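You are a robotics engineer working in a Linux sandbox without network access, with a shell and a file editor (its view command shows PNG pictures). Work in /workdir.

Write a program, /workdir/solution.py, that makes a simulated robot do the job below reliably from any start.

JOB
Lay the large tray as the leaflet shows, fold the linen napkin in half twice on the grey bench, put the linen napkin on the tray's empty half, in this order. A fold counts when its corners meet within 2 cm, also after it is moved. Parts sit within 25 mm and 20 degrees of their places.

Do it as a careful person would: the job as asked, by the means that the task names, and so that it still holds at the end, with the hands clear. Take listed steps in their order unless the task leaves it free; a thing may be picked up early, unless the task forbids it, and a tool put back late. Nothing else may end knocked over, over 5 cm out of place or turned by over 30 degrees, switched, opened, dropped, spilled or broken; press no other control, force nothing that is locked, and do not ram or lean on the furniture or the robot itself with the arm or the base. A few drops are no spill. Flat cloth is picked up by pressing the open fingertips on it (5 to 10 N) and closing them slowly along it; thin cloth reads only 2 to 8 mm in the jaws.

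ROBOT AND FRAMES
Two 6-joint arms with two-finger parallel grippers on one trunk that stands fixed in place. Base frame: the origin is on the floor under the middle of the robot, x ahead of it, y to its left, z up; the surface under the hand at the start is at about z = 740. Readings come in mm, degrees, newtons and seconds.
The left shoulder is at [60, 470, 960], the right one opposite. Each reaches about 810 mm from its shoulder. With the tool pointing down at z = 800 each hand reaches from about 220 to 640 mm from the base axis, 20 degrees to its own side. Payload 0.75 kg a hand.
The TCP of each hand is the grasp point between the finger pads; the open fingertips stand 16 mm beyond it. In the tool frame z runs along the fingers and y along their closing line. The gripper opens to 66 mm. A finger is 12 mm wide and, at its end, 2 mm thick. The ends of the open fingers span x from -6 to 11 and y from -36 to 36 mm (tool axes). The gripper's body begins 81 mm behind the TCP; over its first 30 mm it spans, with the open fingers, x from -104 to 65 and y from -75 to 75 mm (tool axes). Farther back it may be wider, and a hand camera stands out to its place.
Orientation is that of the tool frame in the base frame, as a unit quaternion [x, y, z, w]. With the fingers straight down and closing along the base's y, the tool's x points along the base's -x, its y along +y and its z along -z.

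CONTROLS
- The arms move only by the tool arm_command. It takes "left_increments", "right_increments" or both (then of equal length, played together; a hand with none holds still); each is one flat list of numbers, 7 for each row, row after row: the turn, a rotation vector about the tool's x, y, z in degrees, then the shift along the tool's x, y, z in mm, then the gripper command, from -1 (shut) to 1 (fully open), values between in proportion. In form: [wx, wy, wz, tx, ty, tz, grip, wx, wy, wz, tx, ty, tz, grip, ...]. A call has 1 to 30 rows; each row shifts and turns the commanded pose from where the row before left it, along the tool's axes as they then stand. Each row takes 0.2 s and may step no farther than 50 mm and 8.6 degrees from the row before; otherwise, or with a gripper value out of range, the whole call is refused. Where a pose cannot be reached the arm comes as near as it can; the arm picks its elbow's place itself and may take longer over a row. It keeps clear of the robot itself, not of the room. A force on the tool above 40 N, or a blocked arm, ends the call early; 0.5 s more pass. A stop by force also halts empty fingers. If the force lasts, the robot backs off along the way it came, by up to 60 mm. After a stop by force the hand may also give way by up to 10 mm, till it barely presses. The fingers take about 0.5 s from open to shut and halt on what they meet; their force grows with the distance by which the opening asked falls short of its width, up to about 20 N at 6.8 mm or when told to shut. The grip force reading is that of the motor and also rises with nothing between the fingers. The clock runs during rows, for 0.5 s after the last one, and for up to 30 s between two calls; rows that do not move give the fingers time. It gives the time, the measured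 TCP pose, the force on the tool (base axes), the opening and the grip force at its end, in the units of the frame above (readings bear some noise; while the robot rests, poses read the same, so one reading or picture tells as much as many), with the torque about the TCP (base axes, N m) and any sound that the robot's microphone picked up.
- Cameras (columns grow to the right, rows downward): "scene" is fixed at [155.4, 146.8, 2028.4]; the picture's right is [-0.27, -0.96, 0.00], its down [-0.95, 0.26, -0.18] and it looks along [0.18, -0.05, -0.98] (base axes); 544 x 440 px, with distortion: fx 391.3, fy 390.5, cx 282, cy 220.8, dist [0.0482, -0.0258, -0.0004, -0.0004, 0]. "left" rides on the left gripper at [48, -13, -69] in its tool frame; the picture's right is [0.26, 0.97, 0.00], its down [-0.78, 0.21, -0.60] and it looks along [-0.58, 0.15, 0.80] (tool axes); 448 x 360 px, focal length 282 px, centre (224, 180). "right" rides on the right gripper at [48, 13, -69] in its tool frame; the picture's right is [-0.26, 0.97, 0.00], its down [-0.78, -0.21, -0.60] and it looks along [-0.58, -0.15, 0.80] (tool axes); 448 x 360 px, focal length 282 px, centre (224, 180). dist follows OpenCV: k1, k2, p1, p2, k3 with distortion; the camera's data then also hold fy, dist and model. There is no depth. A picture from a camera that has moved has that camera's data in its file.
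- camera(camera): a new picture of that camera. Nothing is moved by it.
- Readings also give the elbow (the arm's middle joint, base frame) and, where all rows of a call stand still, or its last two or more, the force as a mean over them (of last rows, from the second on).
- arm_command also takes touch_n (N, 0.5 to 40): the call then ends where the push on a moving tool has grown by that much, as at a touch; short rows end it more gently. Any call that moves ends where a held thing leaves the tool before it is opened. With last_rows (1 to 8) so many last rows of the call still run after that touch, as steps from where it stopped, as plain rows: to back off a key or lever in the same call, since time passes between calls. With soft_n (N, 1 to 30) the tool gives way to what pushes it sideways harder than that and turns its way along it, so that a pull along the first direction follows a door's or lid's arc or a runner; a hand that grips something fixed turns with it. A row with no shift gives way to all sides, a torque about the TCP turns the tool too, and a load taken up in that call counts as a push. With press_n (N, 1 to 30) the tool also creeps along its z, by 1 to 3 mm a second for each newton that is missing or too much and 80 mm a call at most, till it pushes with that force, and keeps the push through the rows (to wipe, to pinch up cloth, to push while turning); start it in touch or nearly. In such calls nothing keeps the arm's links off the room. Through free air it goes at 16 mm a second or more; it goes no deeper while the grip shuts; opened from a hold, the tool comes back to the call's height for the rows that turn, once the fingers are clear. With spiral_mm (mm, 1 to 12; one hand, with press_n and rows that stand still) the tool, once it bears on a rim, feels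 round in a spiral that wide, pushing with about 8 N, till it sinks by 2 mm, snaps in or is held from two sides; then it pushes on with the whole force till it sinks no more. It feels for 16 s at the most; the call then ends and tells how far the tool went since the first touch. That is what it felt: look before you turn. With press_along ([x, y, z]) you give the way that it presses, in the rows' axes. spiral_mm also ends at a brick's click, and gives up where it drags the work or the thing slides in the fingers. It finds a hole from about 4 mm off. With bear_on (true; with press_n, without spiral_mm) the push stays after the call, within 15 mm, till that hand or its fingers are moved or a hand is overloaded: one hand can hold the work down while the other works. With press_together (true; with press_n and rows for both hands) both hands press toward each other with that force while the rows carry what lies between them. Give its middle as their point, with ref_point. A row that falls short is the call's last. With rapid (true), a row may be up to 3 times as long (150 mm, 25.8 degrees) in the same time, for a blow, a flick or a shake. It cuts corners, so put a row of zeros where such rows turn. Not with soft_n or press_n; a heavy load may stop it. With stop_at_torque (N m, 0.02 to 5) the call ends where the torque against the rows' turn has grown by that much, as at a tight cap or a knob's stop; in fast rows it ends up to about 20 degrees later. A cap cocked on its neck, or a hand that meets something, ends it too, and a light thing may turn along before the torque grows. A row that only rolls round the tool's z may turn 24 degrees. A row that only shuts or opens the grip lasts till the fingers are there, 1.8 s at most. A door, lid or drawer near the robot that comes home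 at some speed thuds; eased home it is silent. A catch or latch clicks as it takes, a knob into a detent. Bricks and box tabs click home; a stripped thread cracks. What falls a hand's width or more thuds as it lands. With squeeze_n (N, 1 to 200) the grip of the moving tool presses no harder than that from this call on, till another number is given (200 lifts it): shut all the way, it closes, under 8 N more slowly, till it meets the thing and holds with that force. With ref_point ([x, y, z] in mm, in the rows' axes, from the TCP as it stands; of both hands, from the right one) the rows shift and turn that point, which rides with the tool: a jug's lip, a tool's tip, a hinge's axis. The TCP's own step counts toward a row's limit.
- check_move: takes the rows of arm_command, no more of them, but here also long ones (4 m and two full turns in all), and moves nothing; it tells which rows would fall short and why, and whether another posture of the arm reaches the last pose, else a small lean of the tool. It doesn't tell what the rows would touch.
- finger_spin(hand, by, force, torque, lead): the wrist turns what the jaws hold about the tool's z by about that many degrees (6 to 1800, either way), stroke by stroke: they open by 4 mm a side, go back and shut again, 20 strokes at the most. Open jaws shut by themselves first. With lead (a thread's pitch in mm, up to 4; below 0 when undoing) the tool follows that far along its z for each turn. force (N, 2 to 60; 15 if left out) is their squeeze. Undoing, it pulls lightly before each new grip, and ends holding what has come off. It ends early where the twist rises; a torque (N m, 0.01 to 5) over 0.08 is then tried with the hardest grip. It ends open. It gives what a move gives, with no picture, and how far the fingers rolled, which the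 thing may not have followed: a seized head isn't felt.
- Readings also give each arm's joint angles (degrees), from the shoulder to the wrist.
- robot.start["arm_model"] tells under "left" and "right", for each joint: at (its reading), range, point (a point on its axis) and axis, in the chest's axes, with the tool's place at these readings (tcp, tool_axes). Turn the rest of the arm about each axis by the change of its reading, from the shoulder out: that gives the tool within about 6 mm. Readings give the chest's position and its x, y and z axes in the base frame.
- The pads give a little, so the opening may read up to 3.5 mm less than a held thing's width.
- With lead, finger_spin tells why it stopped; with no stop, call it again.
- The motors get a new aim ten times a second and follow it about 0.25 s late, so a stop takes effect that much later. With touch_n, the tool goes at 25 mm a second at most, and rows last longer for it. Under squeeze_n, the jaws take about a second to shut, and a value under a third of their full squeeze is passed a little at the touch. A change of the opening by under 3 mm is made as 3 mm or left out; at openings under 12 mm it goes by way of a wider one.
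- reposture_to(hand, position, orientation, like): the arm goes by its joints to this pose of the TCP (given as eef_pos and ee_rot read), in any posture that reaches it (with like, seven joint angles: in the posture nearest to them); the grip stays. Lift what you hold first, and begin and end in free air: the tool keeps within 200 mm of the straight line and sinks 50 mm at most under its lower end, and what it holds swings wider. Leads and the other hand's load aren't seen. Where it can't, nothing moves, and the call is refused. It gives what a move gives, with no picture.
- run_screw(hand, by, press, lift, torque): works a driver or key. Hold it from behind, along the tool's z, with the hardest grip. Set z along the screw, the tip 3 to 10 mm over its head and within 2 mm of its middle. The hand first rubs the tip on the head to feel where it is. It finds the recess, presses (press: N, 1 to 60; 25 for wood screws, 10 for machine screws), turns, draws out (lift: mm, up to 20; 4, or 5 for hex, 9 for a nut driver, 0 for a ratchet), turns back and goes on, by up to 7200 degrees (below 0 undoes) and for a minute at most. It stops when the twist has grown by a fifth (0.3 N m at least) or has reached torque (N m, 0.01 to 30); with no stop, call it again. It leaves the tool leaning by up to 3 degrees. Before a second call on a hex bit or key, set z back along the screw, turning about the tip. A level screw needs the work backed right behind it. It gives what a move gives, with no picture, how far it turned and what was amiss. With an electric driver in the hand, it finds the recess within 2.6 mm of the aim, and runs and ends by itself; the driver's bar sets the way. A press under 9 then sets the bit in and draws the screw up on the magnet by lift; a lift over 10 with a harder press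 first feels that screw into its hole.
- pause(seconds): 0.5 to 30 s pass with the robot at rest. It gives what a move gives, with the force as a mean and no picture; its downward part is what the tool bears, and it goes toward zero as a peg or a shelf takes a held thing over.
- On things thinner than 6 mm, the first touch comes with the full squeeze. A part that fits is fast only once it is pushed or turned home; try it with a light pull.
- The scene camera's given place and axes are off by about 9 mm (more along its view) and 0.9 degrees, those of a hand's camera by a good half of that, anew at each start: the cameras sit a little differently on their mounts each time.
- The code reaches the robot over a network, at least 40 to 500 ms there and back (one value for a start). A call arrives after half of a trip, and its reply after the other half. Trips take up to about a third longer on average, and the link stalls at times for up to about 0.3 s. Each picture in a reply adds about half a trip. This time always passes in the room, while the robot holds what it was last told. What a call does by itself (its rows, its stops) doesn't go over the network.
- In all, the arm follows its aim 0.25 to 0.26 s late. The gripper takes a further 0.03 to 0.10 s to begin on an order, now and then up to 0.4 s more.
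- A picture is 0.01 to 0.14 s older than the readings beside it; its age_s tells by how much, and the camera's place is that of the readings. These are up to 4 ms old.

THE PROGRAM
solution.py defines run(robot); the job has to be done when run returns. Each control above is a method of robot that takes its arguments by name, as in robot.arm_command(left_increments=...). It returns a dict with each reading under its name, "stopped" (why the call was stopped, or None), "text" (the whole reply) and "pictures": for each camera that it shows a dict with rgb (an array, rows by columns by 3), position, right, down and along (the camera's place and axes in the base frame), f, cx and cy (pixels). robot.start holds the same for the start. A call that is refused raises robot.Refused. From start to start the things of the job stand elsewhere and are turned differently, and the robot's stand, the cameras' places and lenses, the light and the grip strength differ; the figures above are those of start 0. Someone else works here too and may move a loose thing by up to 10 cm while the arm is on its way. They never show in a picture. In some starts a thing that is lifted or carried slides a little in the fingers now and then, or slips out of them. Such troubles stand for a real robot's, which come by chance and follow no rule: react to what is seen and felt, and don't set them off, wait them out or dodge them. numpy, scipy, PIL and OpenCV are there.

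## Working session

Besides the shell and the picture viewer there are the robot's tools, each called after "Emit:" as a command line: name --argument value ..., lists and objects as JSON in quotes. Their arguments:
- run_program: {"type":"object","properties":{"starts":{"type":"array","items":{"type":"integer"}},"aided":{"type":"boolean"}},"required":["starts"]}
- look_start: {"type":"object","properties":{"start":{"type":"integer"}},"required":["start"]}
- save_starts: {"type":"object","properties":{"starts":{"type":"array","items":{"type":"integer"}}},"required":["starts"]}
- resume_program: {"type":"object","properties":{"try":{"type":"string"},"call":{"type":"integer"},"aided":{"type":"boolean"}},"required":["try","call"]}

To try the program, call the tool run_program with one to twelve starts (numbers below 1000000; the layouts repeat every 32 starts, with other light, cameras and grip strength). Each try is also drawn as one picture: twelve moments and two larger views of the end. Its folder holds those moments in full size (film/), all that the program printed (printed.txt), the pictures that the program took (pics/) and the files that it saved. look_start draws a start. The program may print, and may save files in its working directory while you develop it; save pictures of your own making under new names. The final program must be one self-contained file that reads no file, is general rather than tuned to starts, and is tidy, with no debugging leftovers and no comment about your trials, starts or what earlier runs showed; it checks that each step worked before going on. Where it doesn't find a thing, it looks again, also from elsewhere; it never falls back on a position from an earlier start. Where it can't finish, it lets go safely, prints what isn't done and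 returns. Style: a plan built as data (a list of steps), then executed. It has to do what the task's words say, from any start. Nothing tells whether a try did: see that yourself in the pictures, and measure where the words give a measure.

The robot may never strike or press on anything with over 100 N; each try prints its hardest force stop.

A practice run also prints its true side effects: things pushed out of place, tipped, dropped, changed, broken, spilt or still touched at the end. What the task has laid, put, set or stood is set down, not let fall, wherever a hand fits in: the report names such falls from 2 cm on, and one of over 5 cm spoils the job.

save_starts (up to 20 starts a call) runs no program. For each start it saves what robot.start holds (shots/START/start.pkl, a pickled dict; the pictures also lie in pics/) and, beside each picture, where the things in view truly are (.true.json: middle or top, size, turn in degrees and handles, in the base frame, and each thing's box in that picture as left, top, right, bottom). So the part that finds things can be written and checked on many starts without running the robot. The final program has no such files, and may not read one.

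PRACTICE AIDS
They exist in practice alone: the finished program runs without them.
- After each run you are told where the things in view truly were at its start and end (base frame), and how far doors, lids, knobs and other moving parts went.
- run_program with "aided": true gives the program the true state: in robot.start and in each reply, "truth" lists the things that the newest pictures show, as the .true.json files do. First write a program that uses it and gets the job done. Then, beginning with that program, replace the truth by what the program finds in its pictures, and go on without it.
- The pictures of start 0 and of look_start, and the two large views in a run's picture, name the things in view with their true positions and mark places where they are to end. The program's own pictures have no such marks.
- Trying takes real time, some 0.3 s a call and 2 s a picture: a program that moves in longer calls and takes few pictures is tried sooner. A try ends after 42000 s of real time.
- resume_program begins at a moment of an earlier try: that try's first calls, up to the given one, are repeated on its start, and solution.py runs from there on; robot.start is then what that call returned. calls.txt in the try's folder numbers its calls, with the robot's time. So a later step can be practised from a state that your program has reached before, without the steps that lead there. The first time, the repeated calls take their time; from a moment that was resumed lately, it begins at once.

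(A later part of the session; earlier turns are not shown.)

```bash
cd /workdir && ls && wc -l src/*.py && cat src/a_base.py
```

```text
an1.py
an10.py
an11.py
an12.py
an13.py
an14.py
an15.py
an16.py
an17.py
an18.py
an19.py
an2.py
an3.py
an4.py
an5.py
an6.py
an7.py
an8.py
an9.py
ca.py
cache.py
cal.json
cam.py
cb.py
cc.py
cd.py
crop.py
dry.py
dv.py
exp.py
exp16.py
exp22.py
exp23.py
exp24.py
exp26.py
exp27.py
exp28.py
fake.py
fk.py
lay.py
lib0.py
lib1.py
lib2.py
lib2_old.py
mk.sh
nt.sh
pics
pre.py
res.sh
runs
sheet.py
shots
solution.py
src
src_027
src_028
src_029
src_030
src_031
src_034
src_tmp_before_rewrite
start0
sub.py
sw.py
t1.py
t10.py
t11.py
t12.py
t13.py
t14.py
t15.py
t16.py
t17.py
t18.py
t19.py
t2.py
t20.py
t21.py
t22.py
t23.py
t24.py
t25.py
t26.py
t27.py
t28.py
t29.py
t3.py
t30.py
t31.py
t32.py
t33.py
t34.py
t35.py
t4.py
t5.py
t6.py
t7.py
t8.py
t9.py
tmp
vw.py
  366 src/a_base.py
  108 src/b_see.py
  261 src/c_things.py
  218 src/d_table.py
  139 src/e_dishes.py
  340 src/f_cloth.py
   71 src/f_zdev.py
  119 src/g_plan.py
 1622 total
import copy

import cv2
import numpy as np
from scipy import ndimage
from scipy.optimize import least_squares
from scipy.spatial.distance import pdist
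from scipy.spatial.transform import Rotation

X, Y, Z = np.eye(3)
BENCH_Z = 740.0
NAPKIN_SIDE = 280.0
TIP = 16.0
FRICTION = np.array([0.15, 0.9, 0.42, 0.15, 0.2, 0.12])
STIFFNESS = np.array([2.5, 3.4, 4.8, 2.0, 3.0, 2.0])
ENOUGH = 9.0


class Trouble(Exception):
    """A step cannot go on as planned."""


def vec(*values):
    return np.array(values, float)


def unit(v):
    return v / np.linalg.norm(v, axis=-1, keepdims=True)


def spin(axis, degrees):
    """Rotation matrices about a unit axis; both may be arrays."""
    cross = np.cross(np.eye(3), axis[..., None, :])
    angle = np.radians(degrees)[..., None, None]
    return np.eye(3) + np.sin(angle) * cross + (1 - np.cos(angle)) * (cross @ cross)


def turn(rotation_vector):
    return Rotation.from_rotvec(np.radians(rotation_vector)).as_matrix()


def turn_of(matrix):
    return np.degrees(Rotation.from_matrix(matrix).as_rotvec())


def heading(v):
    return np.degrees(np.arctan2(v[..., 1], v[..., 0]))


def polar(degrees):
    a = np.radians(degrees)
    return np.stack([np.cos(a), np.sin(a), np.zeros_like(a)], -1)


def wrap(degrees, period=360.0):
    return (degrees + period / 2) % period - period / 2


def at_height(point, z):
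    return point * (X + Y) + Z * z


def gap(a, b):
    """Distance as seen from above."""
    return np.linalg.norm((a - b)[..., :2], axis=-1)


def tool(yaw, pitch=0.0, roll=0.0):
    """Fingers down, swung by pitch toward the heading yaw, then rolled about themselves."""
    return spin(Z, yaw) @ spin(Y, 180 - pitch) @ spin(Z, roll)


def combos(*ranges):
    """Every combination of the values, as one flat array for each range."""
    return [v.ravel() for v in np.meshgrid(*[np.array(r, float) for r in ranges], indexing="ij")]


def row_count(start, end, step, swing):
    shift, angle = np.linalg.norm(end[0] - start[0]), np.linalg.norm(turn_of(start[1].T @ end[1]))
    return int(np.ceil(max(shift / step, angle / swing, 1)))


def between(start, end, count):
    """Evenly spaced poses after the start, up to the end."""
    whole = turn_of(start[1].T @ end[1])
    return [(start[0] + (end[0] - start[0]) * t, start[1] @ turn(whole * t)) for t in np.arange(1, count + 1) / count]


class View:
    """A picture together with its camera's lens and place."""

    def __init__(self, picture):
        self.rgb = np.asarray(picture["rgb"], np.float32)
        self.origin = np.array(picture["position"], float)
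        u, _, vt = np.linalg.svd(np.column_stack([picture["right"], picture["down"], picture["along"]]))
        self.axes = u @ vt
        self.lens = np.array([[picture["f"], 0, picture["cx"] - 0.5],
                              [0, picture.get("fy", picture["f"]), picture["cy"] - 0.5], [0, 0, 1.0]])
        self.distortion = np.array(picture.get("dist", np.zeros(5)), float)
        self.colours = colours(self.rgb)

    def placed(self, origin, axes):
        view = copy.copy(self)
        view.origin, view.axes = origin, axes
        return view

    def shifted(self, change):
        return self.placed(self.origin + change[:3], turn(change[3:6]) @ self.axes)

    def project(self, points):
        q = (points - self.origin) @ self.axes
        depth = np.maximum(q[..., 2], 1.0)
        x, y = q[..., 0] / depth, q[..., 1] / depth
        k1, k2, p1, p2, k3 = self.distortion
        r = np.minimum(x * x + y * y, 1.5)
        scale = 1 + r * (k1 + r * (k2 + r * k3))
        u = x * scale + 2 * p1 * x * y + p2 * (r + 2 * x * x)
        v = y * scale + 2 * p2 * x * y + p1 * (r + 2 * y * y)
        return np.stack([u, v], -1) * self.lens.diagonal()[:2] + self.lens[:2, 2]

    def rays(self, pixels):
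        pixels = np.asarray(pixels, float)
        flat = cv2.undistortPoints(pixels.reshape(-1, 1, 2), self.lens, self.distortion).reshape(pixels.shape)
        return np.concatenate([flat, np.ones(pixels.shape[:-1] + (1,))], -1) @ self.axes.T

    def onto(self, pixels, z):
        rays = self.rays(pixels)
        return self.origin + rays * ((z - self.origin[2]) / rays[..., 2:])


def sample(image, pixels):
    """The image's values at the pixels; NaN outside of it."""
    flat = np.clip(pixels, -9999, 9999).astype(np.float32).reshape(-1, 1, 2)
    values = [cv2.remap(image.astype(np.float32), part, None, cv2.INTER_LINEAR, borderValue=(np.nan,) * 3)
              for part in np.array_split(flat, len(flat) // 30000 + 1)]
    return np.concatenate(values).reshape(pixels.shape[:-1] + image.shape[2:])


class Block:
    """An upright box with rounded corners that the hands keep away from."""

    def __init__(self, centre, yaw, size, top, radius=0.0, hollow=False):
        self.centre, self.axes, self.top, self.radius = centre, spin(Z, yaw), top, radius
        self.half, self.hollow = np.array(size) / 2 - radius, hollow

    def beside(self, points):
        """Distance as seen from above; below 0 inside."""
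        dx, dy = points[..., 0] - self.centre[0], points[..., 1] - self.centre[1]
        u, v = (np.abs(dx * self.axes[0, k] + dy * self.axes[1, k]) - self.half[k] for k in (0, 1))
        return np.sqrt(np.maximum(u, 0) ** 2 + np.maximum(v, 0) ** 2) + np.minimum(np.maximum(u, v), 0) - self.radius

    def distance(self, points):
        return np.maximum(self.beside(points), points[..., 2] - self.top)


PLATFORM = Block(vec(-115, 0, 0), 0, (600, 1300), 842)


def hull(position, axes, opening=66.0):
    """Points on the outside of a hand: both fingers first, then the body, the camera and the wrist."""
    fingers = [(x * (1 + back / 50), side * (opening / 2 + 3 + min(back / 2, 40)), TIP - back)
               for back in (0, 20, 45, 70) for x in (-6, 11) for side in (-1, 1)]
    rail = [(x, y, z) for x in (-30, 30) for y in (-75, -40, 0, 40, 75) for z in (-81, -115)]
    cameras = [(x, y, z) for x, front in ((65, -62), (-65, -81), (-104, -81)) for y in (-30, 0, 30) for z in (front, -140)]
    wrist = [(x, y, -200) for x in (-45, 45) for y in (-45, 45)]
    return position[..., None, :] + np.array(fingers + rail + cameras + wrist) @ np.swapaxes(axes, -1, -2)


def clearance(position, axes, blocks, opening=66.0):
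    """How near a hand at these poses comes to the blocks; the fingers may reach the bench and into hollow blocks."""
    points = hull(position, axes, opening)
    middle, lowest = points.mean(-2), points[..., 2].min(-1)
    gaps = np.array(points[..., 16:, 2].min(-1) - BENCH_Z)
    for block in (PLATFORM, *blocks):
        near = (block.beside(middle) < 200) & (lowest < block.top + 40)
        gaps[near] = np.minimum(gaps[near], block.distance(points[near][:, 16 * block.hollow:]).min(-1))
    return gaps


def ease(arm, position, axes, blocks, opening=66.0):
    """How comfortably poses are reached, in degrees of slack or halves of millimetres of spare room."""
    return np.minimum(arm.slack(position, axes), clearance(position, axes, blocks, opening) / 2)


class Arm:
    """One arm: its kinematics, its calibration, what it was told and what it reads."""

    def __init__(self, name, start):
        self.name = name
        self.side = 1.0 if name == "left" else -1.0
        model = start["arm_model"][name]
        points = np.array(model["point"])
        self.shoulder = points[1] + start["chest position"]
        upper = points[3] - points[1]
        self.upper = np.linalg.norm(upper)
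        self.forearm = np.linalg.norm(points[5] - points[3])
        self.hand = np.linalg.norm(model["tcp"] - points[5])
        self.bend = np.degrees(np.arctan2(upper @ np.cross(model["axis"][1], Z), upper[2])) - model["at"][1]
        self.limits = np.delete(model["range"], 2, axis=0)
        self.errors, self.lean, self.push = np.zeros(12), np.zeros(6), 0.0
        self.read(start)
        self.aim, self.grip = self.reading, 1.0
        camera = View(start["pictures"][name])
        self.mount = self.reading[1].T @ (camera.origin - self.reading[0]), self.reading[1].T @ camera.axes

    def read(self, reply):
        name = self.name
        self.reading = np.array(reply[name + "_eef_pos"], float), Rotation.from_quat(reply[name + "_ee_rot"]).as_matrix()
        self.angles = np.delete(reply[name + "_joint angles"], 2)
        self.width, self.grip_force = reply[name + "_width"], reply[name + "_finger_force"]
        self.force = np.array(reply.get(name + "_mean force", reply[name + "_contact_force"]))

    def pose_at(self, q):
        """The tool's position and axes at these joint angles."""
        q = np.moveaxis(q, -1, 0)
        swing = spin(Z, -self.side * q[0])
        upper, forearm = swing @ spin(Y, q[1] + self.bend), swing @ spin(Y, q[1] + q[2])
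        axes = forearm @ spin(Z, -self.side * q[3]) @ spin(Y, q[4]) @ spin(Z, -self.side * q[5])
        return self.shoulder + upper[..., 2] * self.upper + forearm[..., 2] * self.forearm + axes[..., 2] * self.hand, axes

    def joints(self, position, axes):
        """Joint angles for tool poses; too far away, those of the arm stretched out toward them."""
        wrist = position - self.hand * axes[..., 2] - self.shoulder
        span, swing = np.linalg.norm(wrist, axis=-1), heading(wrist)
        lean = np.degrees(np.arccos(wrist[..., 2] / span))

        def corner(near, far):
            return np.degrees(np.arccos(np.clip((near ** 2 + span ** 2 - far ** 2) / (2 * near * span), -1, 1)))
        up, fore = lean - corner(self.upper, self.forearm), lean + corner(self.forearm, self.upper)
        m = np.swapaxes(spin(Z, swing) @ spin(Y, fore), -1, -2) @ axes
        pitch = np.degrees(np.arccos(np.clip(m[..., 2, 2], -1, 1)))
        roll = heading(m[..., 2, :] * vec(-1, 1, 0))
        return np.stack([-self.side * swing, up - self.bend, fore - up + self.bend,
                         -self.side * heading(m[..., 2]), pitch, -self.side * roll], -1)

    def slack(self, position, axes):
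        """Degrees left to the nearest joint limit or singular posture at these poses; below 0 out of reach."""
        q = self.joints(position, axes) - self.errors[:6]
        singular = np.stack([(q[..., 2] - self.bend - 12) / 2, q[..., 4] - 8, 120 - abs(q[..., 3])], -1)
        return np.concatenate([q - self.limits[:, 0], self.limits[:, 1] - q, singular], -1).min(-1)

    def corrected(self, pose, q, offsets):
        """The pose to which the joint offsets move a pose that is read at the angles q."""
        p0, axes0 = self.pose_at(q)
        p1, axes1 = self.pose_at(q + offsets)
        return pose[0] + p1 - p0, axes1 @ axes0.T @ pose[1]

    @property
    def pose(self):
        """Where the tool really is."""
        return self.corrected(self.reading, self.angles, self.errors[:6])

    def aim_for(self, q):
        """The aim that brings the joints to rest at the readings q, against their friction, pushing down as set."""
        levers = (self.pose_at(q)[0] - self.pose_at(q + np.eye(6))[0])[:, 2] / np.radians(1000)
        return self.pose_at(q + self.lean * FRICTION + self.push * levers / STIFFNESS)

    def aims_along(self, poses):
        """The present aim, then those that take the tool through the poses."""
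        aims, before = [self.aim], self.joints(*self.reading)
        for pose in poses:
            q = self.joints(*pose) - self.errors[:6]
            self.lean = np.clip(self.lean + wrap(q - before) / 0.15, -1, 1)
            aims.append(self.aim_for(q))
            before = q
        return aims

    def settle(self):
        """Reckons the present aim from where the arm has come to rest."""
        self.aim = self.aim_for(self.joints(*self.reading))

    def mounted(self, view, errors):
        """The view of the hand's camera in the tool frame."""
        return view.placed(self.mount[0] + errors[6:9], turn(errors[9:12]) @ self.mount[1])

    def calibrated(self, view, q, errors):
        """The view of the hand's camera, put where it really was."""
        axes = view.axes @ self.mount[1].T
        position, axes = self.corrected((view.origin - axes @ self.mount[0], axes), q, errors[:6])
        view = self.mounted(view, errors)
        return view.placed(position + axes @ view.origin, axes @ view.axes)


class Rig:
    """Both arms and the cameras, driven in calibrated base coordinates."""

    def __init__(self, robot):
        self.robot = robot
        self.left, self.right = Arm("left", robot.start), Arm("right", robot.start)
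        self.arms = self.left, self.right
        self.scene_error = np.zeros(6)
        self.reply = robot.start  # dev

    def other(self, arm):
        return self.left if arm is self.right else self.right

    def send(self, rows, **options):
        """Plays rows of (position, axes, grip) as the arms' aims; returns why it stopped, if it did."""
        for first in range(0, len(next(iter(rows.values()))), 30):
            increments = {}
            for arm, poses in rows.items():
                numbers = []
                for position, axes, grip in poses[first:first + 30]:
                    numbers += [*turn_of(arm.aim[1].T @ axes), *(arm.aim[1].T @ (position - arm.aim[0])), grip]
                    arm.aim, arm.grip = (position, axes), grip
                increments[arm.name + "_increments"] = [round(float(n), 5) for n in numbers]
            reply = self.robot.arm_command(**increments, **options)
            self.reply = reply  # dev
            for arm in self.arms:
                arm.read(reply)
            stopped = reply["stopped"] or next((key for key in reply if "out of reach" in key), None)
            if stopped:
                for arm in rows:
                    arm.aim = arm.reading
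                return stopped
        return None

    def follow(self, paths, step=30.0, swing=6.0, rest=1, touching=False, **options):
        """Moves the arms together through their lists of (position, axes), at most step mm and swing degrees a row."""
        poses = {arm: [arm.pose] for arm in paths}
        for k in range(len(next(iter(paths.values())))):
            legs = {arm: (poses[arm][-1], path[k]) for arm, path in paths.items()}
            count = max(row_count(*leg, step, swing) for leg in legs.values())
            for arm, leg in legs.items():
                poses[arm] += between(*leg, count)
        aims = {arm: arm.aims_along(poses[arm][1:]) for arm in paths}
        rows = {arm: [] for arm in paths}
        for k in range(1, len(next(iter(aims.values())))):
            count = max(row_count(aims[arm][k - 1], aims[arm][k], 48, 8.3) for arm in paths)
            for arm in paths:
                rows[arm] += [(*pose, arm.grip) for pose in between(aims[arm][k - 1], aims[arm][k], count)]
        stopped = self.send({arm: rows[arm] + rows[arm][-1:] * rest for arm in paths}, **options)
        if rest and not touching:
            for arm in paths:
                arm.settle()
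        return stopped

    def move(self, arm, position, axes=None, **options):
        return self.follow({arm: [(position, arm.pose[1] if axes is None else axes)]}, **options)

    def travel(self, goals, blocks=(), rest=1):
        """Swings the hands through free air to these poses, arching over what is in the way."""
        t = np.linspace(0, 1, 13)[1:, None]
        arches = np.sqrt(4 * t * (1 - t)) * vec(0, -1, 0, 0, 0, 0) * vec(0, 6, 12, 20, 30)[:, None, None]
        paths = {}
        for arm, goal in goals.items():
            start, end = arm.joints(*arm.pose), arm.joints(*goal)
            positions, axes = arm.pose_at(start + (end - start) * t + arches)
            room = np.minimum(clearance(positions, axes, blocks), positions[..., 2] - BENCH_Z - TIP)[:, :-1].min(1)
            best = np.argmax(np.minimum(room, 35) - np.arange(len(room)))
            paths[arm] = list(zip(positions[best], axes[best]))
        return self.follow(paths, step=45.0, swing=8.0, rest=rest)

    def jaws(self, arms, *widths, rest=2, **options):
        """Takes the fingers through these openings in mm, one a row."""
        grips = [np.clip(width / 33.0 - 1, -1, 1) for width in (*widths, *widths[-1:] * rest)]
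        return self.send({arm: [(*arm.aim, grip) for grip in grips] for arm in arms}, **options)

    def picture(self, name):
        return View(self.robot.camera(camera=name)["pictures"][name])

    def look(self, arm=None):
        """A new calibrated view from a hand's camera, or from the scene camera."""
        if arm is None:
            return self.picture("scene").shifted(self.scene_error)
        return arm.calibrated(self.picture(arm.name), arm.angles, arm.errors)
```

```bash
cd /workdir && cat src/f_cloth.py
```

```text
def tip_pose(point, axes):
    """The tool pose that puts the fingertips' lowest corners on cloth lying at the point."""
    corner = np.clip(axes[..., 2, :1] * -60, -6, 6)
    return point - axes[..., 0] * corner - axes[..., 2] * (TIP + 1.5), axes


def tip_of(pose):
    return pose[0] - tip_pose(np.zeros(3), pose[1])[0]


def leaning(direction, degrees):
    """The turn that moves a hand's body toward the direction."""
    return spin(np.cross(Z, direction), degrees)


def press(rig, poses, force):
    """Presses the fingertips on at the poses, tilted just as these say."""
    for push in (1.0, force):
        for arm in poses:
            arm.push = push
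        rig.follow({arm: [pose] for arm, pose in poses.items()}, step=3, touching=True)
    for _ in range(3):
        tilts = {arm: np.degrees(axes[2, 1] - arm.pose[1][2, 1]) for arm, (_, axes) in poses.items()}
        note("tilts", np.array(list(tilts.values())).round(2).tolist())  # dev
        if max(map(abs, tilts.values())) < 0.25:
            break
        rows = {}
        for arm, tilt in tilts.items():
            position, axes = arm.aim
            turned = leaning(unit(at_height(axes[:, 1], 0)), -tilt - 0.1 * np.sign(tilt) if abs(tilt) > 0.15 else 0) @ axes
            rows[arm] = [(position + (axes - turned)[:, 2] * TIP, turned, arm.grip)] * 2
        rig.send(rows)


def close_slowly(rig, poses, opening, drift):
    """Shuts the pressed fingers; the hands drift by this vector for each millimetre that they close."""
    widths, rows = (opening, *np.arange(opening - 4, 12, -4), 0, 0, 0), {}
    for arm, (position, axes) in poses.items():
        pressed, first, *aims = arm.aims_along([(position + drift * (opening - width), axes) for width in widths])
        rows[arm] = [(pressed[0] + aim[0] - first[0], pressed[1] @ first[1].T @ aim[1], width / 33 - 1) for aim, width in zip(aims, widths[1:])]
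    return rig.send(rows)


def hold_above(rig, poses, height, step):
    for arm in poses:
        arm.push = 0.0
    return rig.follow({arm: [(p + Z * height, axes)] for arm, (p, axes) in poses.items()}, step=step)


def descend(rig, poses, opening):
    for arm in poses:
        arm.grip = opening / 33 - 1
    for height, step in ((30, 20), (12, 8), (5, 5)):
        hold_above(rig, poses, height, step)
    note("above", *[(tip_of(arm.pose) - tip_of(pose)) for arm, pose in poses.items()])  # dev


def holds_cloth(arm):
    return 0.7 < arm.width < 10


def pinch(rig, poses, opening, force, drift=np.zeros(3)):
    """Presses the open fingertips on the cloth and closes them slowly along it; tells whether all hands hold it."""
    descend(rig, poses, opening)
    for _ in range(3):
        press(rig, poses, force)
        before = {arm: arm.pose for arm in poses}  # dev
        if not close_slowly(rig, poses, opening, drift):
            break
        closed = opening - min(arm.width for arm in poses)
        poses, opening = {arm: (p + drift * closed, axes) for arm, (p, axes) in poses.items()}, opening - closed
        for arm in poses:
            arm.grip = opening / 33 - 1
    note_pinch(rig, poses, before); snap(rig, "pinch", *[arm.name for arm in poses]); cloth(rig, "pinch")  # dev
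    for arm in poses:
        arm.push = 0.0
    return all(map(holds_cloth, poses))


def release(rig, poses):
    """Puts pinched cloth back where it was taken up, and lets go of it."""
    if any(arm.grip < -0.9 for arm in poses):
        hold_above(rig, poses, 5, 12)
        rig.jaws(poses, 16)
        hold_above(rig, poses, 50, 10)


def hover(table, poses):
    """Takes the hands to where their cameras look down on their poses on the napkin."""
    rig, napkin = table.rig, table.napkin
    table.park(*[arm for arm in rig.arms if arm not in poses])
    for arm in sorted(poses, key=lambda arm: gap(arm.pose[0], napkin.centre)):
        position, axes = poses[arm]
        backward = unit(at_height(axes[:, 0], 0))
        shifts = np.linspace(1, 0, 8)[:, None] * np.clip(100 - (position - napkin.centre) @ backward, 0, 70)
        spots, arm.grip = position + Z * 130 + backward * shifts, 1.0
        rig.travel({arm: (spots[np.minimum(arm.slack(spots, axes), 2).argmax()], axes)}, table.blocks(), rest=3)


def take_aim(table, poses, sure):
    """The poses on the napkin, corrected by what each hand sees from above them; None if the napkin has moved."""
    hover(table, poses)
    corrected = {}
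    for arm, (position, axes) in poses.items():
        TAG[0] = "hover napkin"  # dev
        tip = tip_of((position, axes))
        seen = table.napkin.as_seen(table.rig.look(arm), tip)
        if seen is None and not sure:
            return None
        corrected[arm] = position if seen is None else position + seen - tip, axes
    return corrected


class Fold:
    """A fold that both hands make: they pinch up its line near both ends, let the halves hang and lay them down."""

    def __init__(self, half, inset, opening, biases, low, taut, lays):
        """The lays are the ranges of x, y and heading at which the line may end, and of how far it trails till there."""
        self.half = self.widest = half
        self.inset, self.opening, self.biases, self.low, self.taut = inset, opening, biases, low, taut
        self.lays = np.transpose(combos(*lays))
        self.ridge = opening / 2
        self.drop = NAPKIN_SIDE / 2 - self.ridge - 5

    @property
    def pitches(self):
        """The pitches toward each other at which the hands do not meet."""
        pitches = np.arange(-8.0, 49, 4)
        return pitches[hull(*tip_pose(np.zeros(3), tool(0, pitches)))[..., 0].max(-1) < self.half - 6]

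    def pose(self, arm, middle, angle, pitch, lean=0.0, half=None):
        """A hand's pose at its end of the line, which runs from the right hand toward angle."""
        axes = spin(polar(angle), lean) @ tool(angle + 90 + 90 * arm.side, pitch)
        return tip_pose(middle + polar(angle) * (half or self.half) * arm.side, axes)

    def eases(self, arm, middles, angles, leans, blocks):
        """The ease of each line (first axis) with each pitch (second) and lean (third)."""
        pose = self.pose(arm, middles[:, None, None], angles[:, None, None], self.pitches[:, None], leans)
        return ease(arm, *pose, blocks, self.opening / 2)

    def prospect(self, rig, middles, creases, blocks):
        """How easily both hands would pinch napkins with these middles whose creases lie toward these headings."""
        return np.min([self.eases(arm, middles, creases + 180, vec(0), blocks).max((1, 2)) for arm in rig.arms], axis=0)

    def plan(self, table, following):
        """Sets the line, chooses where to lay the fold down with an eye on the following step, and each hand's tilts."""
        rig, corners, blocks = table.rig, table.napkin.corners, table.blocks()
        self.angle = heading(corners[0] - corners[1] + corners[3] - corners[2]) + 90
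        left, right = (table.napkin.waist - corners[:2].mean(0)) @ polar(self.angle)
        self.half = np.clip((left - right) / 2 - self.inset, 28, self.widest)
        self.middle = at_height(corners[:2].mean(0), BENCH_Z) + polar(self.angle) * (left - self.inset - self.half)
        ends, aheads, runs = at_height(self.lays[:, :3], BENCH_Z), polar(self.lays[:, 2]), self.lays[:, 3:]
        area = np.stack([ends + aheads * forward + np.cross(Z, aheads) * side * (self.half + 16)
                         for forward in np.linspace(15 - runs, self.ridge + 10, 5) for side in np.linspace(-1, 1, 7)], 1)
        inside = np.minimum(area[..., 0] - table.front, PLATFORM.beside(area) - 50)
        free = np.min([inside, *[block.beside(area) for block in blocks]], axis=(0, 2)) > 8
        if not free.any():
            raise Trouble("there is no room to lay the napkin down")
        ends, aheads, runs = ends[free], aheads[free], runs[free]
        angles, tops = wrap(heading(aheads), 180) + 90, ends - aheads * runs + Z * (self.drop + 14)
        leans = np.arange(-30.0, 31, 10)
        signed = leans * np.sign(aheads[:, :1])
        worst = np.minimum(following.prospect(rig, ends - aheads * (NAPKIN_SIDE / 4 - self.ridge), heading(aheads), blocks), ENOUGH)
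        score, choices, index = runs[:, 0] / 12, {}, np.arange(len(ends))
        for arm in rig.arms:
            high, *lows = (self.eases(arm, middles, angles, signed[:, None], blocks) * 1.8
                           for middles in (tops, ends + Z * 5, ends + aheads * (self.ridge + 10) + Z * 5))
            first = self.eases(arm, self.middle[None], vec(self.angle), vec(0), blocks)
            each = np.minimum(np.minimum(first, high.max(-1, keepdims=True)), np.minimum(np.minimum(*lows), ENOUGH))
            liking = np.minimum(leans, 21) / 10 - np.abs(self.pitches[:, None] - 14) / 30
            pitch, lean = np.unravel_index((each + liking).reshape(len(ends), -1).argmax(1), liking.shape)
            start = (np.minimum(high[index, pitch], ENOUGH) + leans / 10).argmax(1)
            choices[arm] = np.c_[self.pitches[pitch], signed[index, start], signed[index, lean]]
            worst, score = np.minimum(worst, each[index, pitch, lean]), score + liking[pitch, lean] + leans[start] / 15
        best = np.argmax(worst + 3 * np.minimum(worst, 4) + score)
        note("plan fold", self.middle, self.angle, "to", ends[best], angles[best], *[choices[arm][best] for arm in rig.arms], "ease", worst[best], "run", runs[best, 0], "half", self.half)  # dev
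        if worst[best] < 0:
            raise Trouble("the hands cannot fold the napkin from where it lies")
        self.top, self.end, self.end_angle, self.ahead = tops[best], ends[best], angles[best], aheads[best]
        self.hands = {arm: choices[arm][best] for arm in rig.arms}
        upper_half = spin(Z, self.angle - self.end_angle) @ -self.ahead
        return {arm: self.pose(arm, self.middle + upper_half * bias, self.angle, self.hands[arm][0]) for arm, bias in zip(rig.arms, self.biases)}

    def take(self, rig, poses):
        """Pinches the line and lifts it a little; a hand that comes up empty pinches again, with a smaller opening."""
        empty = poses
        for share in (1, 0.65, 0.8):
            if pinch(rig, empty, self.opening * share, 11):
                hold_above(rig, poses, 25, 10)
            empty = {arm: pose for arm, pose in poses.items() if not holds_cloth(arm)}
            empty = FAKE(self, poses, empty)  # dev
            if not empty:
                return True
            rig.follow({arm: [(p + Z * (30 if arm in empty else 3), axes)] for arm, (p, axes) in poses.items()}, step=10)
        return False

    def within_reach(self, arm, middle, angle, stage, half):
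        """A hand's pose at a stage from 0 (pinch) over 1 (top) to 2 (end), leaning as planned or as its joints allow."""
        (pitch, high, low), changes = self.hands[arm], np.arange(-20.0, 21, 4)
        positions, axes = self.pose(arm, middle, angle, pitch, np.interp(stage, (0, 1, 2), (0, high, low)) + changes, half)
        best = np.argmax(np.minimum(arm.slack(positions, axes), 3) - np.abs(changes) / 10)
        if changes[best]: note("lean changed", arm.name, stage, changes[best], arm.slack(positions, axes)[[5, best]])  # dev
        return positions[best], axes[best]

    def run_through(self, rig, napkin):
        """With the line pinched, lifts it till the halves hang, trails them down on the bench and lets go."""
        tips = [tip_of(arm.pose) for arm in rig.arms]
        middle, half = at_height(np.mean(tips, axis=0), BENCH_Z), gap(*tips) / 2 + self.taut
        angle, up = self.angle + wrap(heading(tips[0] - tips[1]) - self.angle), at_height(middle, self.top[2])
        top, end, ahead, last = self.top, self.end, self.ahead, self.end_angle

        def go(keys, half=half, **options):
            return rig.follow({arm: [self.within_reach(arm, *key, half) for key in keys] for arm in rig.arms}, **options)
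        lift = [(up + (top - up) * t, angle + (last - angle) * t, t) for t in np.linspace(0, 1, 7)]
        if go(lift, step=18, swing=5, rest=2) and all(map(holds_cloth, rig.arms)):
            go(lift[-1:], step=18, swing=5, rest=2)
        note("REL up", *[a.width for a in rig.arms], rig.reply["stopped"])  # dev
        if not all(map(holds_cloth, rig.arms)):
            return False
        snap(rig, "hang", "right")  # dev
        glide = gap(top, end) - self.drop + 30
        down = [(top + ahead * min(glide - 5, 90) - Z * 32, last, 1.2), (top + ahead * glide - Z * 35, last, 1.3),
                (top + ahead * (glide + 37) - Z * 66, last, 1.6), (end - ahead * 8 + Z * (self.low + 5), last, 2),
                (end + Z * self.low, last, 2)]
        if go(down, step=14):
            go(down[-2:], step=14)
        note("REL laid", *[a.width for a in rig.arms], rig.reply["stopped"]); snap(rig, "laid", "right"); cloth(rig, "laid")  # dev
        rig.jaws(rig.arms, 14)
        go([(end + ahead * (self.ridge + 10) + Z * z, last, 2) for z in (self.low, 40)], step=10, rest=0)
        go([(end + ahead * (self.ridge + 10) + Z * 100, last, 2)], max(half, 100), step=20, rest=0)
        napkin.folds += 1
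        napkin.centre, napkin.yaw = end - ahead * (NAPKIN_SIDE / 4 - self.ridge), heading(ahead) + 90 * (2 - napkin.folds)
        return True


class Drag:
    """One hand draws the folded napkin along by its closed corner, so that the layers stay together.

    One fingertip pins all layers down while the other one ploughs the crease up against it."""

    opening, depth, aside = 44, 34, 22

    @staticmethod
    def poses(points, yaws, sides, pitches, leans):
        return tip_pose(points, leaning(polar(yaws), leans) @ tool(yaws + sides, pitches))

    def prospect(self, rig, middles, creases, blocks):
        """How easily a hand would take napkins with these middles whose second creases lie toward these headings."""
        grips = middles + spin(Z, creases) @ vec(50, self.aside - 62, 0)
        sides, pitches = combos((-90, 90), range(-8, 41, 8))
        return np.max([ease(arm, *self.poses(grips[:, None], creases[:, None], sides, pitches, 4), blocks, 30).max(1)
                       for arm in rig.arms], axis=0)

    @staticmethod
    def track(napkin, grip, goal, arrival):
        """Points for the fingertips that leave the napkin's middle at the goal, and its heading at each of them."""
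        lead, first = gap(grip, napkin.centre), heading(grip - napkin.centre)
        t = np.linspace(0, 1, 49)[:, None]
        goal = goal + polar(arrival + 95) * 7
        end, span = goal + polar(arrival) * lead, gap(goal, napkin.centre)
        for _ in range(3):
            marks = grip, grip + polar(first) * span * 0.15, end - polar(arrival) * span * 0.6, end
            points = sum(mark * share for mark, share in zip(marks, ((1 - t) ** 3, 3 * t * (1 - t) ** 2, 3 * t * t * (1 - t), t ** 3)))
            middles = [napkin.centre]
            for point in points[1:]:
                middles.append(point + polar(heading(middles[-1] - point)) * lead)
            end = end + at_height(goal - middles[-1], 0)
        turns = np.unwrap(heading(points - middles), period=360) - first
        left = np.cumsum(gap(points[1:], points[:-1])[::-1])[::-1]
        points[:, 2] = np.minimum(grip[2] + (left[0] - np.r_[left, 0]) * 0.8, goal[2] + np.minimum(6 + np.r_[left, 0] * 0.6, 32))
        return points[::4], napkin.yaw + turns[::4]

    def plan(self, table, goal):
        napkin, corners, blocks = table.napkin, table.napkin.corners, table.blocks()
        outward = polar(napkin.yaw)
        grip = corners[3] + unit(corners[0] - corners[3]) * self.aside - outward * self.depth
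        grip[2] = table.level(napkin, napkin.centre) + 2
        sides, first, last, lean = combos((-90, 90), range(-32, 41, 8), range(-32, 41, 8), (10, 20, 30))
        options = []
        for askew in (0, -15, 15, -30, 30):
            points, yaws = self.track(napkin, grip, goal, table.tray.yaw - 55 + askew)
            t = np.linspace(0, 1, len(points))[:, None]
            pitches, leans = first + (last - first) * t, np.interp(t, (0, 0.2), (2.5, 10)) + (lean - 10) * t
            poses = self.poses(points[:, None], yaws[:, None], sides, pitches, leans)
            start = poses[0][0] + outward * self.opening / 2, poses[1][0]
            for arm in table.rig.arms:
                smooth = np.abs(np.diff(arm.joints(*poses), axis=0)).max((0, 2)) < 90
                eases = np.where(smooth, np.minimum(ease(arm, *poses, blocks, 30).min(0), ease(arm, *start, blocks)), -99)
                merits = np.minimum(eases, 6) - np.abs(pitches - 8).mean(0) / 30 - np.abs(last - first) / 25 + lean / 15 - abs(askew) / 5
                best = merits.argmax()
                options.append((merits[best], eases[best], arm, list(zip(poses[0][:, best], poses[1][:, best])), yaws[-1]))
                if arm.side < 0 and not askew: note("option", askew, arm.name, eases[best], sides[best], first[best], last[best], lean[best], yaws[-1])  # dev
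        _, easiest, self.arm, self.path, self.yaw = max(options, key=lambda option: option[0])
        note("option taken", self.arm.name, easiest, self.yaw)  # dev
        if easiest < 0:
            raise Trouble("no hand can draw the napkin onto the tray")
        self.goal, self.outward = goal, outward
        return {self.arm: (self.path[0][0] + outward * self.opening / 2, self.path[0][1])}

    def take(self, rig, poses):
        return pinch(rig, poses, self.opening, 5, -self.outward * 0.55)

    def run_through(self, rig, napkin):
        arm, (position, axes) = self.arm, self.path[-1]
        stopped = rig.follow({arm: self.path[1:]}, step=16)
        note("REL drawn", arm.width, stopped); snap(rig, "drawn", arm.name); cloth(rig, "drawn")  # dev
        held = holds_cloth(arm) and not stopped
        position, axes = (position, axes) if held else arm.pose
        rig.jaws([arm], 14)
        rig.follow({arm: [(position + polar(self.yaw) * 24 + Z * z, axes) for z in (2, 80)]}, step=10)
        napkin.centre, napkin.yaw = (self.goal, self.yaw) if held else (position - polar(napkin.yaw - 55) * 50, napkin.yaw)
        return held


def corner_hold(table, arms, point, across):
    """One of the hands and its pose that put the fingertips on both sides of the point, about along the heading across."""
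    askew, sides, pitches = combos(range(-45, 46, 15), (-90, 90), range(-24, 41, 4))
    poses = tip_pose(point, tool(across + askew + sides, pitches))
    eases = np.array([np.minimum(ease(arm, *poses, table.blocks(), 40), ENOUGH) for arm in arms])
    merits = eases + 3 * np.minimum(eases, 3) - np.abs(pitches - 8) / 8 - np.abs(askew) / 4
    hand, best = np.unravel_index(merits.argmax(), merits.shape)
    note("plan corner", arms[hand].name, across, askew[best], sides[best], pitches[best], eases[hand, best])  # dev
    if eases[hand, best] < 0:
        raise Trouble("no hand reaches the napkin's open corner")
    return arms[hand], (poses[0][best], poses[1][best])


def slide_together(table, arm, tips, inward):
    """Presses one fingertip on each of two tips of cloth, a little way inward, and slides them toward each other."""
    rig, opening = table.rig, min(gap(*tips) + 9, 60)
    _, pose = corner_hold(table, [arm], tips.mean(0) + inward * 11, heading(tips[1] - tips[0]))
    table.send(arm, (pose[0] + Z * 60, pose[1]), opening)
    descend(rig, {arm: pose}, opening)
    press(rig, {arm: pose}, 7)
    snap(rig, "slide", arm.name); before = {arm: arm.pose}  # dev
    rig.jaws([arm], *np.linspace(opening, 13, int(opening / 4) - 2)[1:])
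    note_pinch(rig, {arm: pose}, before); snap(rig, "slid", arm.name)  # dev
    hold_above(rig, {arm: pose}, 40, 8)
```

```bash
cd /workdir && cat src/g_plan.py src/f_zdev.py exp.py mk.sh
```

```text
def take_napkin(table, action, aim):
    """Pinches the napkin where the action's plan says, looking again and trying again where that is needed."""
    rig, napkin, doubted = table.rig, table.napkin, None
    for _ in range(6):
        poses = take_aim(table, action.plan(table, aim), doubted is not None and gap(doubted, napkin.centre) < 4)
        doubted = None if poses else napkin.centre
        if poses:
            if action.take(rig, poses) and action.run_through(rig, napkin):
                return table.locate(napkin)
            release(rig, poses)
        table.locate(napkin)
    raise Trouble("the napkin cannot be picked up")


def fold(table, action, following):
    table.locate(table.napkin)
    take_napkin(table, action, following)


def even_out(table):
    """Looks closely whether the four corners meet, and slides them together for as long as they do not."""
    rig, napkin, spread = table.rig, table.napkin, np.inf
    for attempt in range(5):
        inward = polar(napkin.yaw - 45)
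        arm, pose = corner_hold(table, rig.arms, napkin.corners[1] + inward * 12, napkin.yaw + 45)
        hover(table, {arm: pose})
        TAG[0] = "tips"  # dev
        tips = napkin.tips(rig.look(arm))
        note("RESULT tips", None if tips is None else gap(*tips), "true", true_spread(rig))  # dev
        if tips is None:
            table.locate(napkin)
            continue
        spread = gap(*tips)
        if spread < 13 + attempt or attempt == 4:
            break
        slide_together(table, arm, tips, inward)
    if spread > 22:
        print("The napkin's corners are not seen to meet.")


def put_napkin(table, action, right, back):
    table.locate(table.tray)
    table.locate(table.napkin)
    goal = table.tray.spot(right, back)
    take_napkin(table, action, goal)
    note("RESULT carry", table.napkin.centre - goal, table.napkin.yaw)  # dev
    if gap(table.napkin.centre, goal) > 50:
        raise Trouble("the napkin lies off the middle of the tray's empty half")


def saucer_place(table):
    return table.tray.spot(88, 39), 0


def cup_place(table):
    """The cup stands in the saucer's well with its handle toward the robot."""
    return table.saucer.centre + Z * 4, table.tray.yaw + 180


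def sachet_place(table):
    """The sachet goes a little farther forward where the saucer would leave no room for a finger."""
    spot, backward = table.tray.spot(86, -79), polar(table.tray.yaw)
    return spot - backward * np.clip(117 - (table.saucer.centre - spot) @ backward, 0, 10), table.tray.yaw + 90


def make_plan(table):
    """The job as a list of steps: what each does in words, its function and what that is given."""
    saucer, cup, sachet = (table.saucer, saucer_place), (table.cup, cup_place), (table.sachet, sachet_place)
    first = Fold(half=124, inset=16, opening=43, biases=(0, 0), low=7, taut=1,
                 lays=(range(360, 461, 20), range(-120, 161, 20), range(-115, -64, 10), (145, 165, 185)))
    second = Fold(half=48, inset=14, opening=54, biases=(2.2, 1.3), low=13, taut=2,
                  lays=(range(380, 531, 15), range(-60, 161, 20), (-15, 0, 15), (178, 205, 230)))
    drag = Drag()
    return [
        ("calibrate the arms and the cameras", calibrate),
        ("find the things on the bench", survey),
        ("set the saucer on the tray", lay, saucer),
        ("set the cup on the saucer", lay, saucer, cup),
        ("lay the sugar sachet in front of the saucer", lay, saucer, cup, sachet),
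        ("fold the napkin in half", fold, first, second),
        ("fold the napkin in half again", fold, second, drag),
        ("make the napkin's corners meet", even_out),
        ("put the napkin on the tray's empty half", put_napkin, drag, -83, 0),
        ("make the napkin's corners meet on the tray", even_out),
    ]


def let_go_safely(table):
    """Sets down whatever a hand still holds and takes both hands clear."""
    rig = table.rig
    for arm in rig.arms:
        arm.push = 0.0
        position, axes = arm.pose
        if arm.grip < -0.9 and arm.width > 0.7:
            lower(rig, arm, (at_height(position, BENCH_Z + 25), axes), 8)
            rig.jaws([arm], arm.width + 12, squeeze_n=200)
        if position[2] < BENCH_Z + 120:
            rig.move(arm, at_height(arm.pose[0], BENCH_Z + 140), step=15)
    table.park(*rig.arms)


@dev  # dev
def run(robot):
    table = Table(Rig(robot))
    begin(table)  # dev
    plan = make_plan(table)
    for index, (name, step, *details) in enumerate(plan):
        try:
            step(table, *details)
            done(table, name)  # dev
        except (Trouble, robot.Refused) as reason:
            print(f"Could not {name}: {reason}.")
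            print("Not done:", "; ".join(entry[0] for entry in plan[index:]) + ".")
            note("TROUBLE", name, reason)  # dev
            break
    let_go_safely(table)
    snap(table.rig, "final", "scene")  # dev


import pickle, traceback
np.set_printoptions(precision=1, suppress=True, linewidth=220)
LOG = []; NOTES = []; TAG = ['']; VARIANT = {}; A = np.array
def note(*a):
    NOTES.append(' '.join(str(round(float(x), 2)) if isinstance(x, (float, np.floating)) else str(x).replace('np.float64', '') for x in a))
def thing(truth, name):
    return next((t for t in truth or [] if t['name'] == name), None)
def _picture(self, name):
    r = self.robot.camera(camera=name); pic = r['pictures'][name]; self.truth = r.get('truth')
    LOG.append(dict(tag=TAG[0], cam=name, pic=pic, truth=self.truth, t=r.get('time_s'), scene_error=self.scene_error.copy(), arms={a.name: copy.deepcopy(a.__dict__) for a in self.arms}))
    note('pic', len(LOG) - 1, name, TAG[0], r.get('time_s'))
    return View(pic)
Rig.picture = _picture
def snap(rig, tag, *cams):
    TAG[0] = tag
    for c in cams: rig.picture(c)
    TAG[0] = ''
def show(rig, tag, *arms):
    for a in arms:
        note(f"{tag} {a.name[0]} t={rig.reply['time_s']} pos {a.pose[0]} lag {a.aim[0] - a.reading[0]} {turn_of(a.aim[1] @ a.reading[1].T)} F {a.force} w {a.width} g {rig.reply[a.name + '_finger_force']} stop {rig.reply['stopped']}")
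def dev(main):
    def run(robot):
        try: main(robot)
        except Exception: NOTES.append(traceback.format_exc()); print('CRASH', traceback.format_exc()[-300:])
        pickle.dump(LOG, open('log.pkl', 'wb')); pickle.dump(CALLS, open('calls.pkl', 'wb')); open('notes.txt', 'w').write('\n'.join(NOTES) + '\n')
    return run
def cloth(rig, tag=''):
    t = thing(rig.truth, 'linen napkin')
    if t:
        c = np.array(t['own_corners']); note('  napkin', tag, c.astype(int).tolist(), t['top_z'], t['lies_open'], np.array(t['corners'])[:, :2].astype(int).tolist()); return c
NAMES = {'tray': 'large wooden tray', 'saucer': 'green saucer', 'cup': 'green cup', 'napkin': 'linen napkin'}
def true_place(truth, name):
    t = thing(truth, NAMES.get(name, name))
    if not t: return None
    c, yaw = A(t['centre']), t.get('yaw', 0.); standing = name == 'sugar sachet' and 80 < t['tilt'] < 100
    if name == 'cup': c = c - polar(yaw) * 16.5
    elif name not in ('saucer', 'napkin'): yaw += 90
    return at_height(c, 740 if standing or name == 'napkin' else t['foot_top_z'][0]), yaw, standing
def report(table, th):
    p = true_place(table.rig.truth, th.name)
    if p: note('ERR', th.name, th.centre - p[0], round(wrap(th.yaw - p[1], th.symmetry)) if th.name not in ('saucer', 'napkin') else '')
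    if th.name == 'napkin': cloth(table.rig, 'seen')
def note_pinch(rig, poses, before):
    for arm, pose in poses.items():
        across = pose[1][:, 1] * np.sign(pose[1][:, 1] @ (pose[0] - arm.shoulder))
        note("REL pinch", arm.name[0], "level", *[round(np.degrees(p[1][:, 1] @ across * p[1][2, 1]), 1) for p in (before[arm], arm.pose)], "shift", *[round((tip_of(p) - tip_of(pose)) @ across, 1) for p in (before[arm], arm.pose)], "z", round(tip_of(before[arm])[2] - 740, 1), "F", round(arm.force[2]), "w", arm.width, rig.reply["stopped"])
def begin(table):
    k = int(abs(table.rig.robot.start['pictures']['scene']['position'][0] * 10)); vary(k); note('VARIANT', VARIANT)
def vary(k): pass
def FAKE(fold, poses, empty): return empty
def done(table, name):
    extra = ''
    if 'napkin' in name and 'calib' not in name:
        t = thing(table.rig.truth, 'linen napkin')
        if t:
            c = A(t['own_corners']); d = np.linalg.norm(c[:, None] - c, axis=2)
            extra = np.sort(d, 1)[:, 1].round().tolist() if table.napkin.folds == 1 else round(d.max())
    note('RESULT', name, table.rig.reply['time_s'], extra)
CALLS = []
_send = Rig.send
def _logged(self, rows, **options):
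    before = {a.name: a.aim for a in self.arms}; out = _send(self, rows, **options)
    CALLS.append(dict(tag=TAG[0], options=options, reply={k: v for k, v in self.reply.items() if k not in ('pictures', 'text', 'truth')}, arms={a.name: copy.deepcopy(a.__dict__) for a in self.arms}, moved=[a.name for a in rows]))
    if out and 'touch_n' not in options: note('STOP', self.reply['time_s'], out, [(a.name, a.pose[0].round().tolist(), a.force.round().tolist()) for a in rows])
    return out
Rig.send = _logged
def true_spread(rig):
    t = thing(getattr(rig, 'truth', None), 'linen napkin')
    return t and round(pdist(A(t['own_corners'])).max())
def vary(k): VARIANT.update(mode=('provoke', 'provoke', 'fake1', 'fake2')[k % 4], done=0)
_make_plan = make_plan
def make_plan(table):
    return [step for step in _make_plan(table) if step[1] is not lay]
_pinch = pinch
def pinch(rig, poses, opening, *more):
    if VARIANT['mode'] == 'provoke' and not VARIANT['done']:
        VARIANT['done'] = 1; opening = 34
    return _pinch(rig, poses, opening, *more)
def FAKE(fold, poses, empty):
    if not VARIANT['done'] and VARIANT['mode'] == ('fake1' if fold.widest > 100 else 'fake2'):
        VARIANT['done'] = 1; note('FAKE'); arm = list(poses)[fold.widest < 100]
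        hold_above(RIG[0], poses, 3, 10); RIG[0].jaws([arm], 14)
        return {arm: poses[arm]}
    return empty
RIG = []
_begin = begin
def begin(table): RIG.append(table.rig); _begin(table)
#!/bin/bash
# mk.sh [exp.py]  -> solution.py with logging;  mk.sh final -> tidy file
cd /workdir
if [ "$1" = final ]; then cat $(ls src/*.py | grep -v zdev) | grep -v '# dev$' > solution.py
else cat src/*.py ${1:-/dev/null} > solution.py; fi
python3 -c "import ast;ast.parse(open('solution.py').read())"
```

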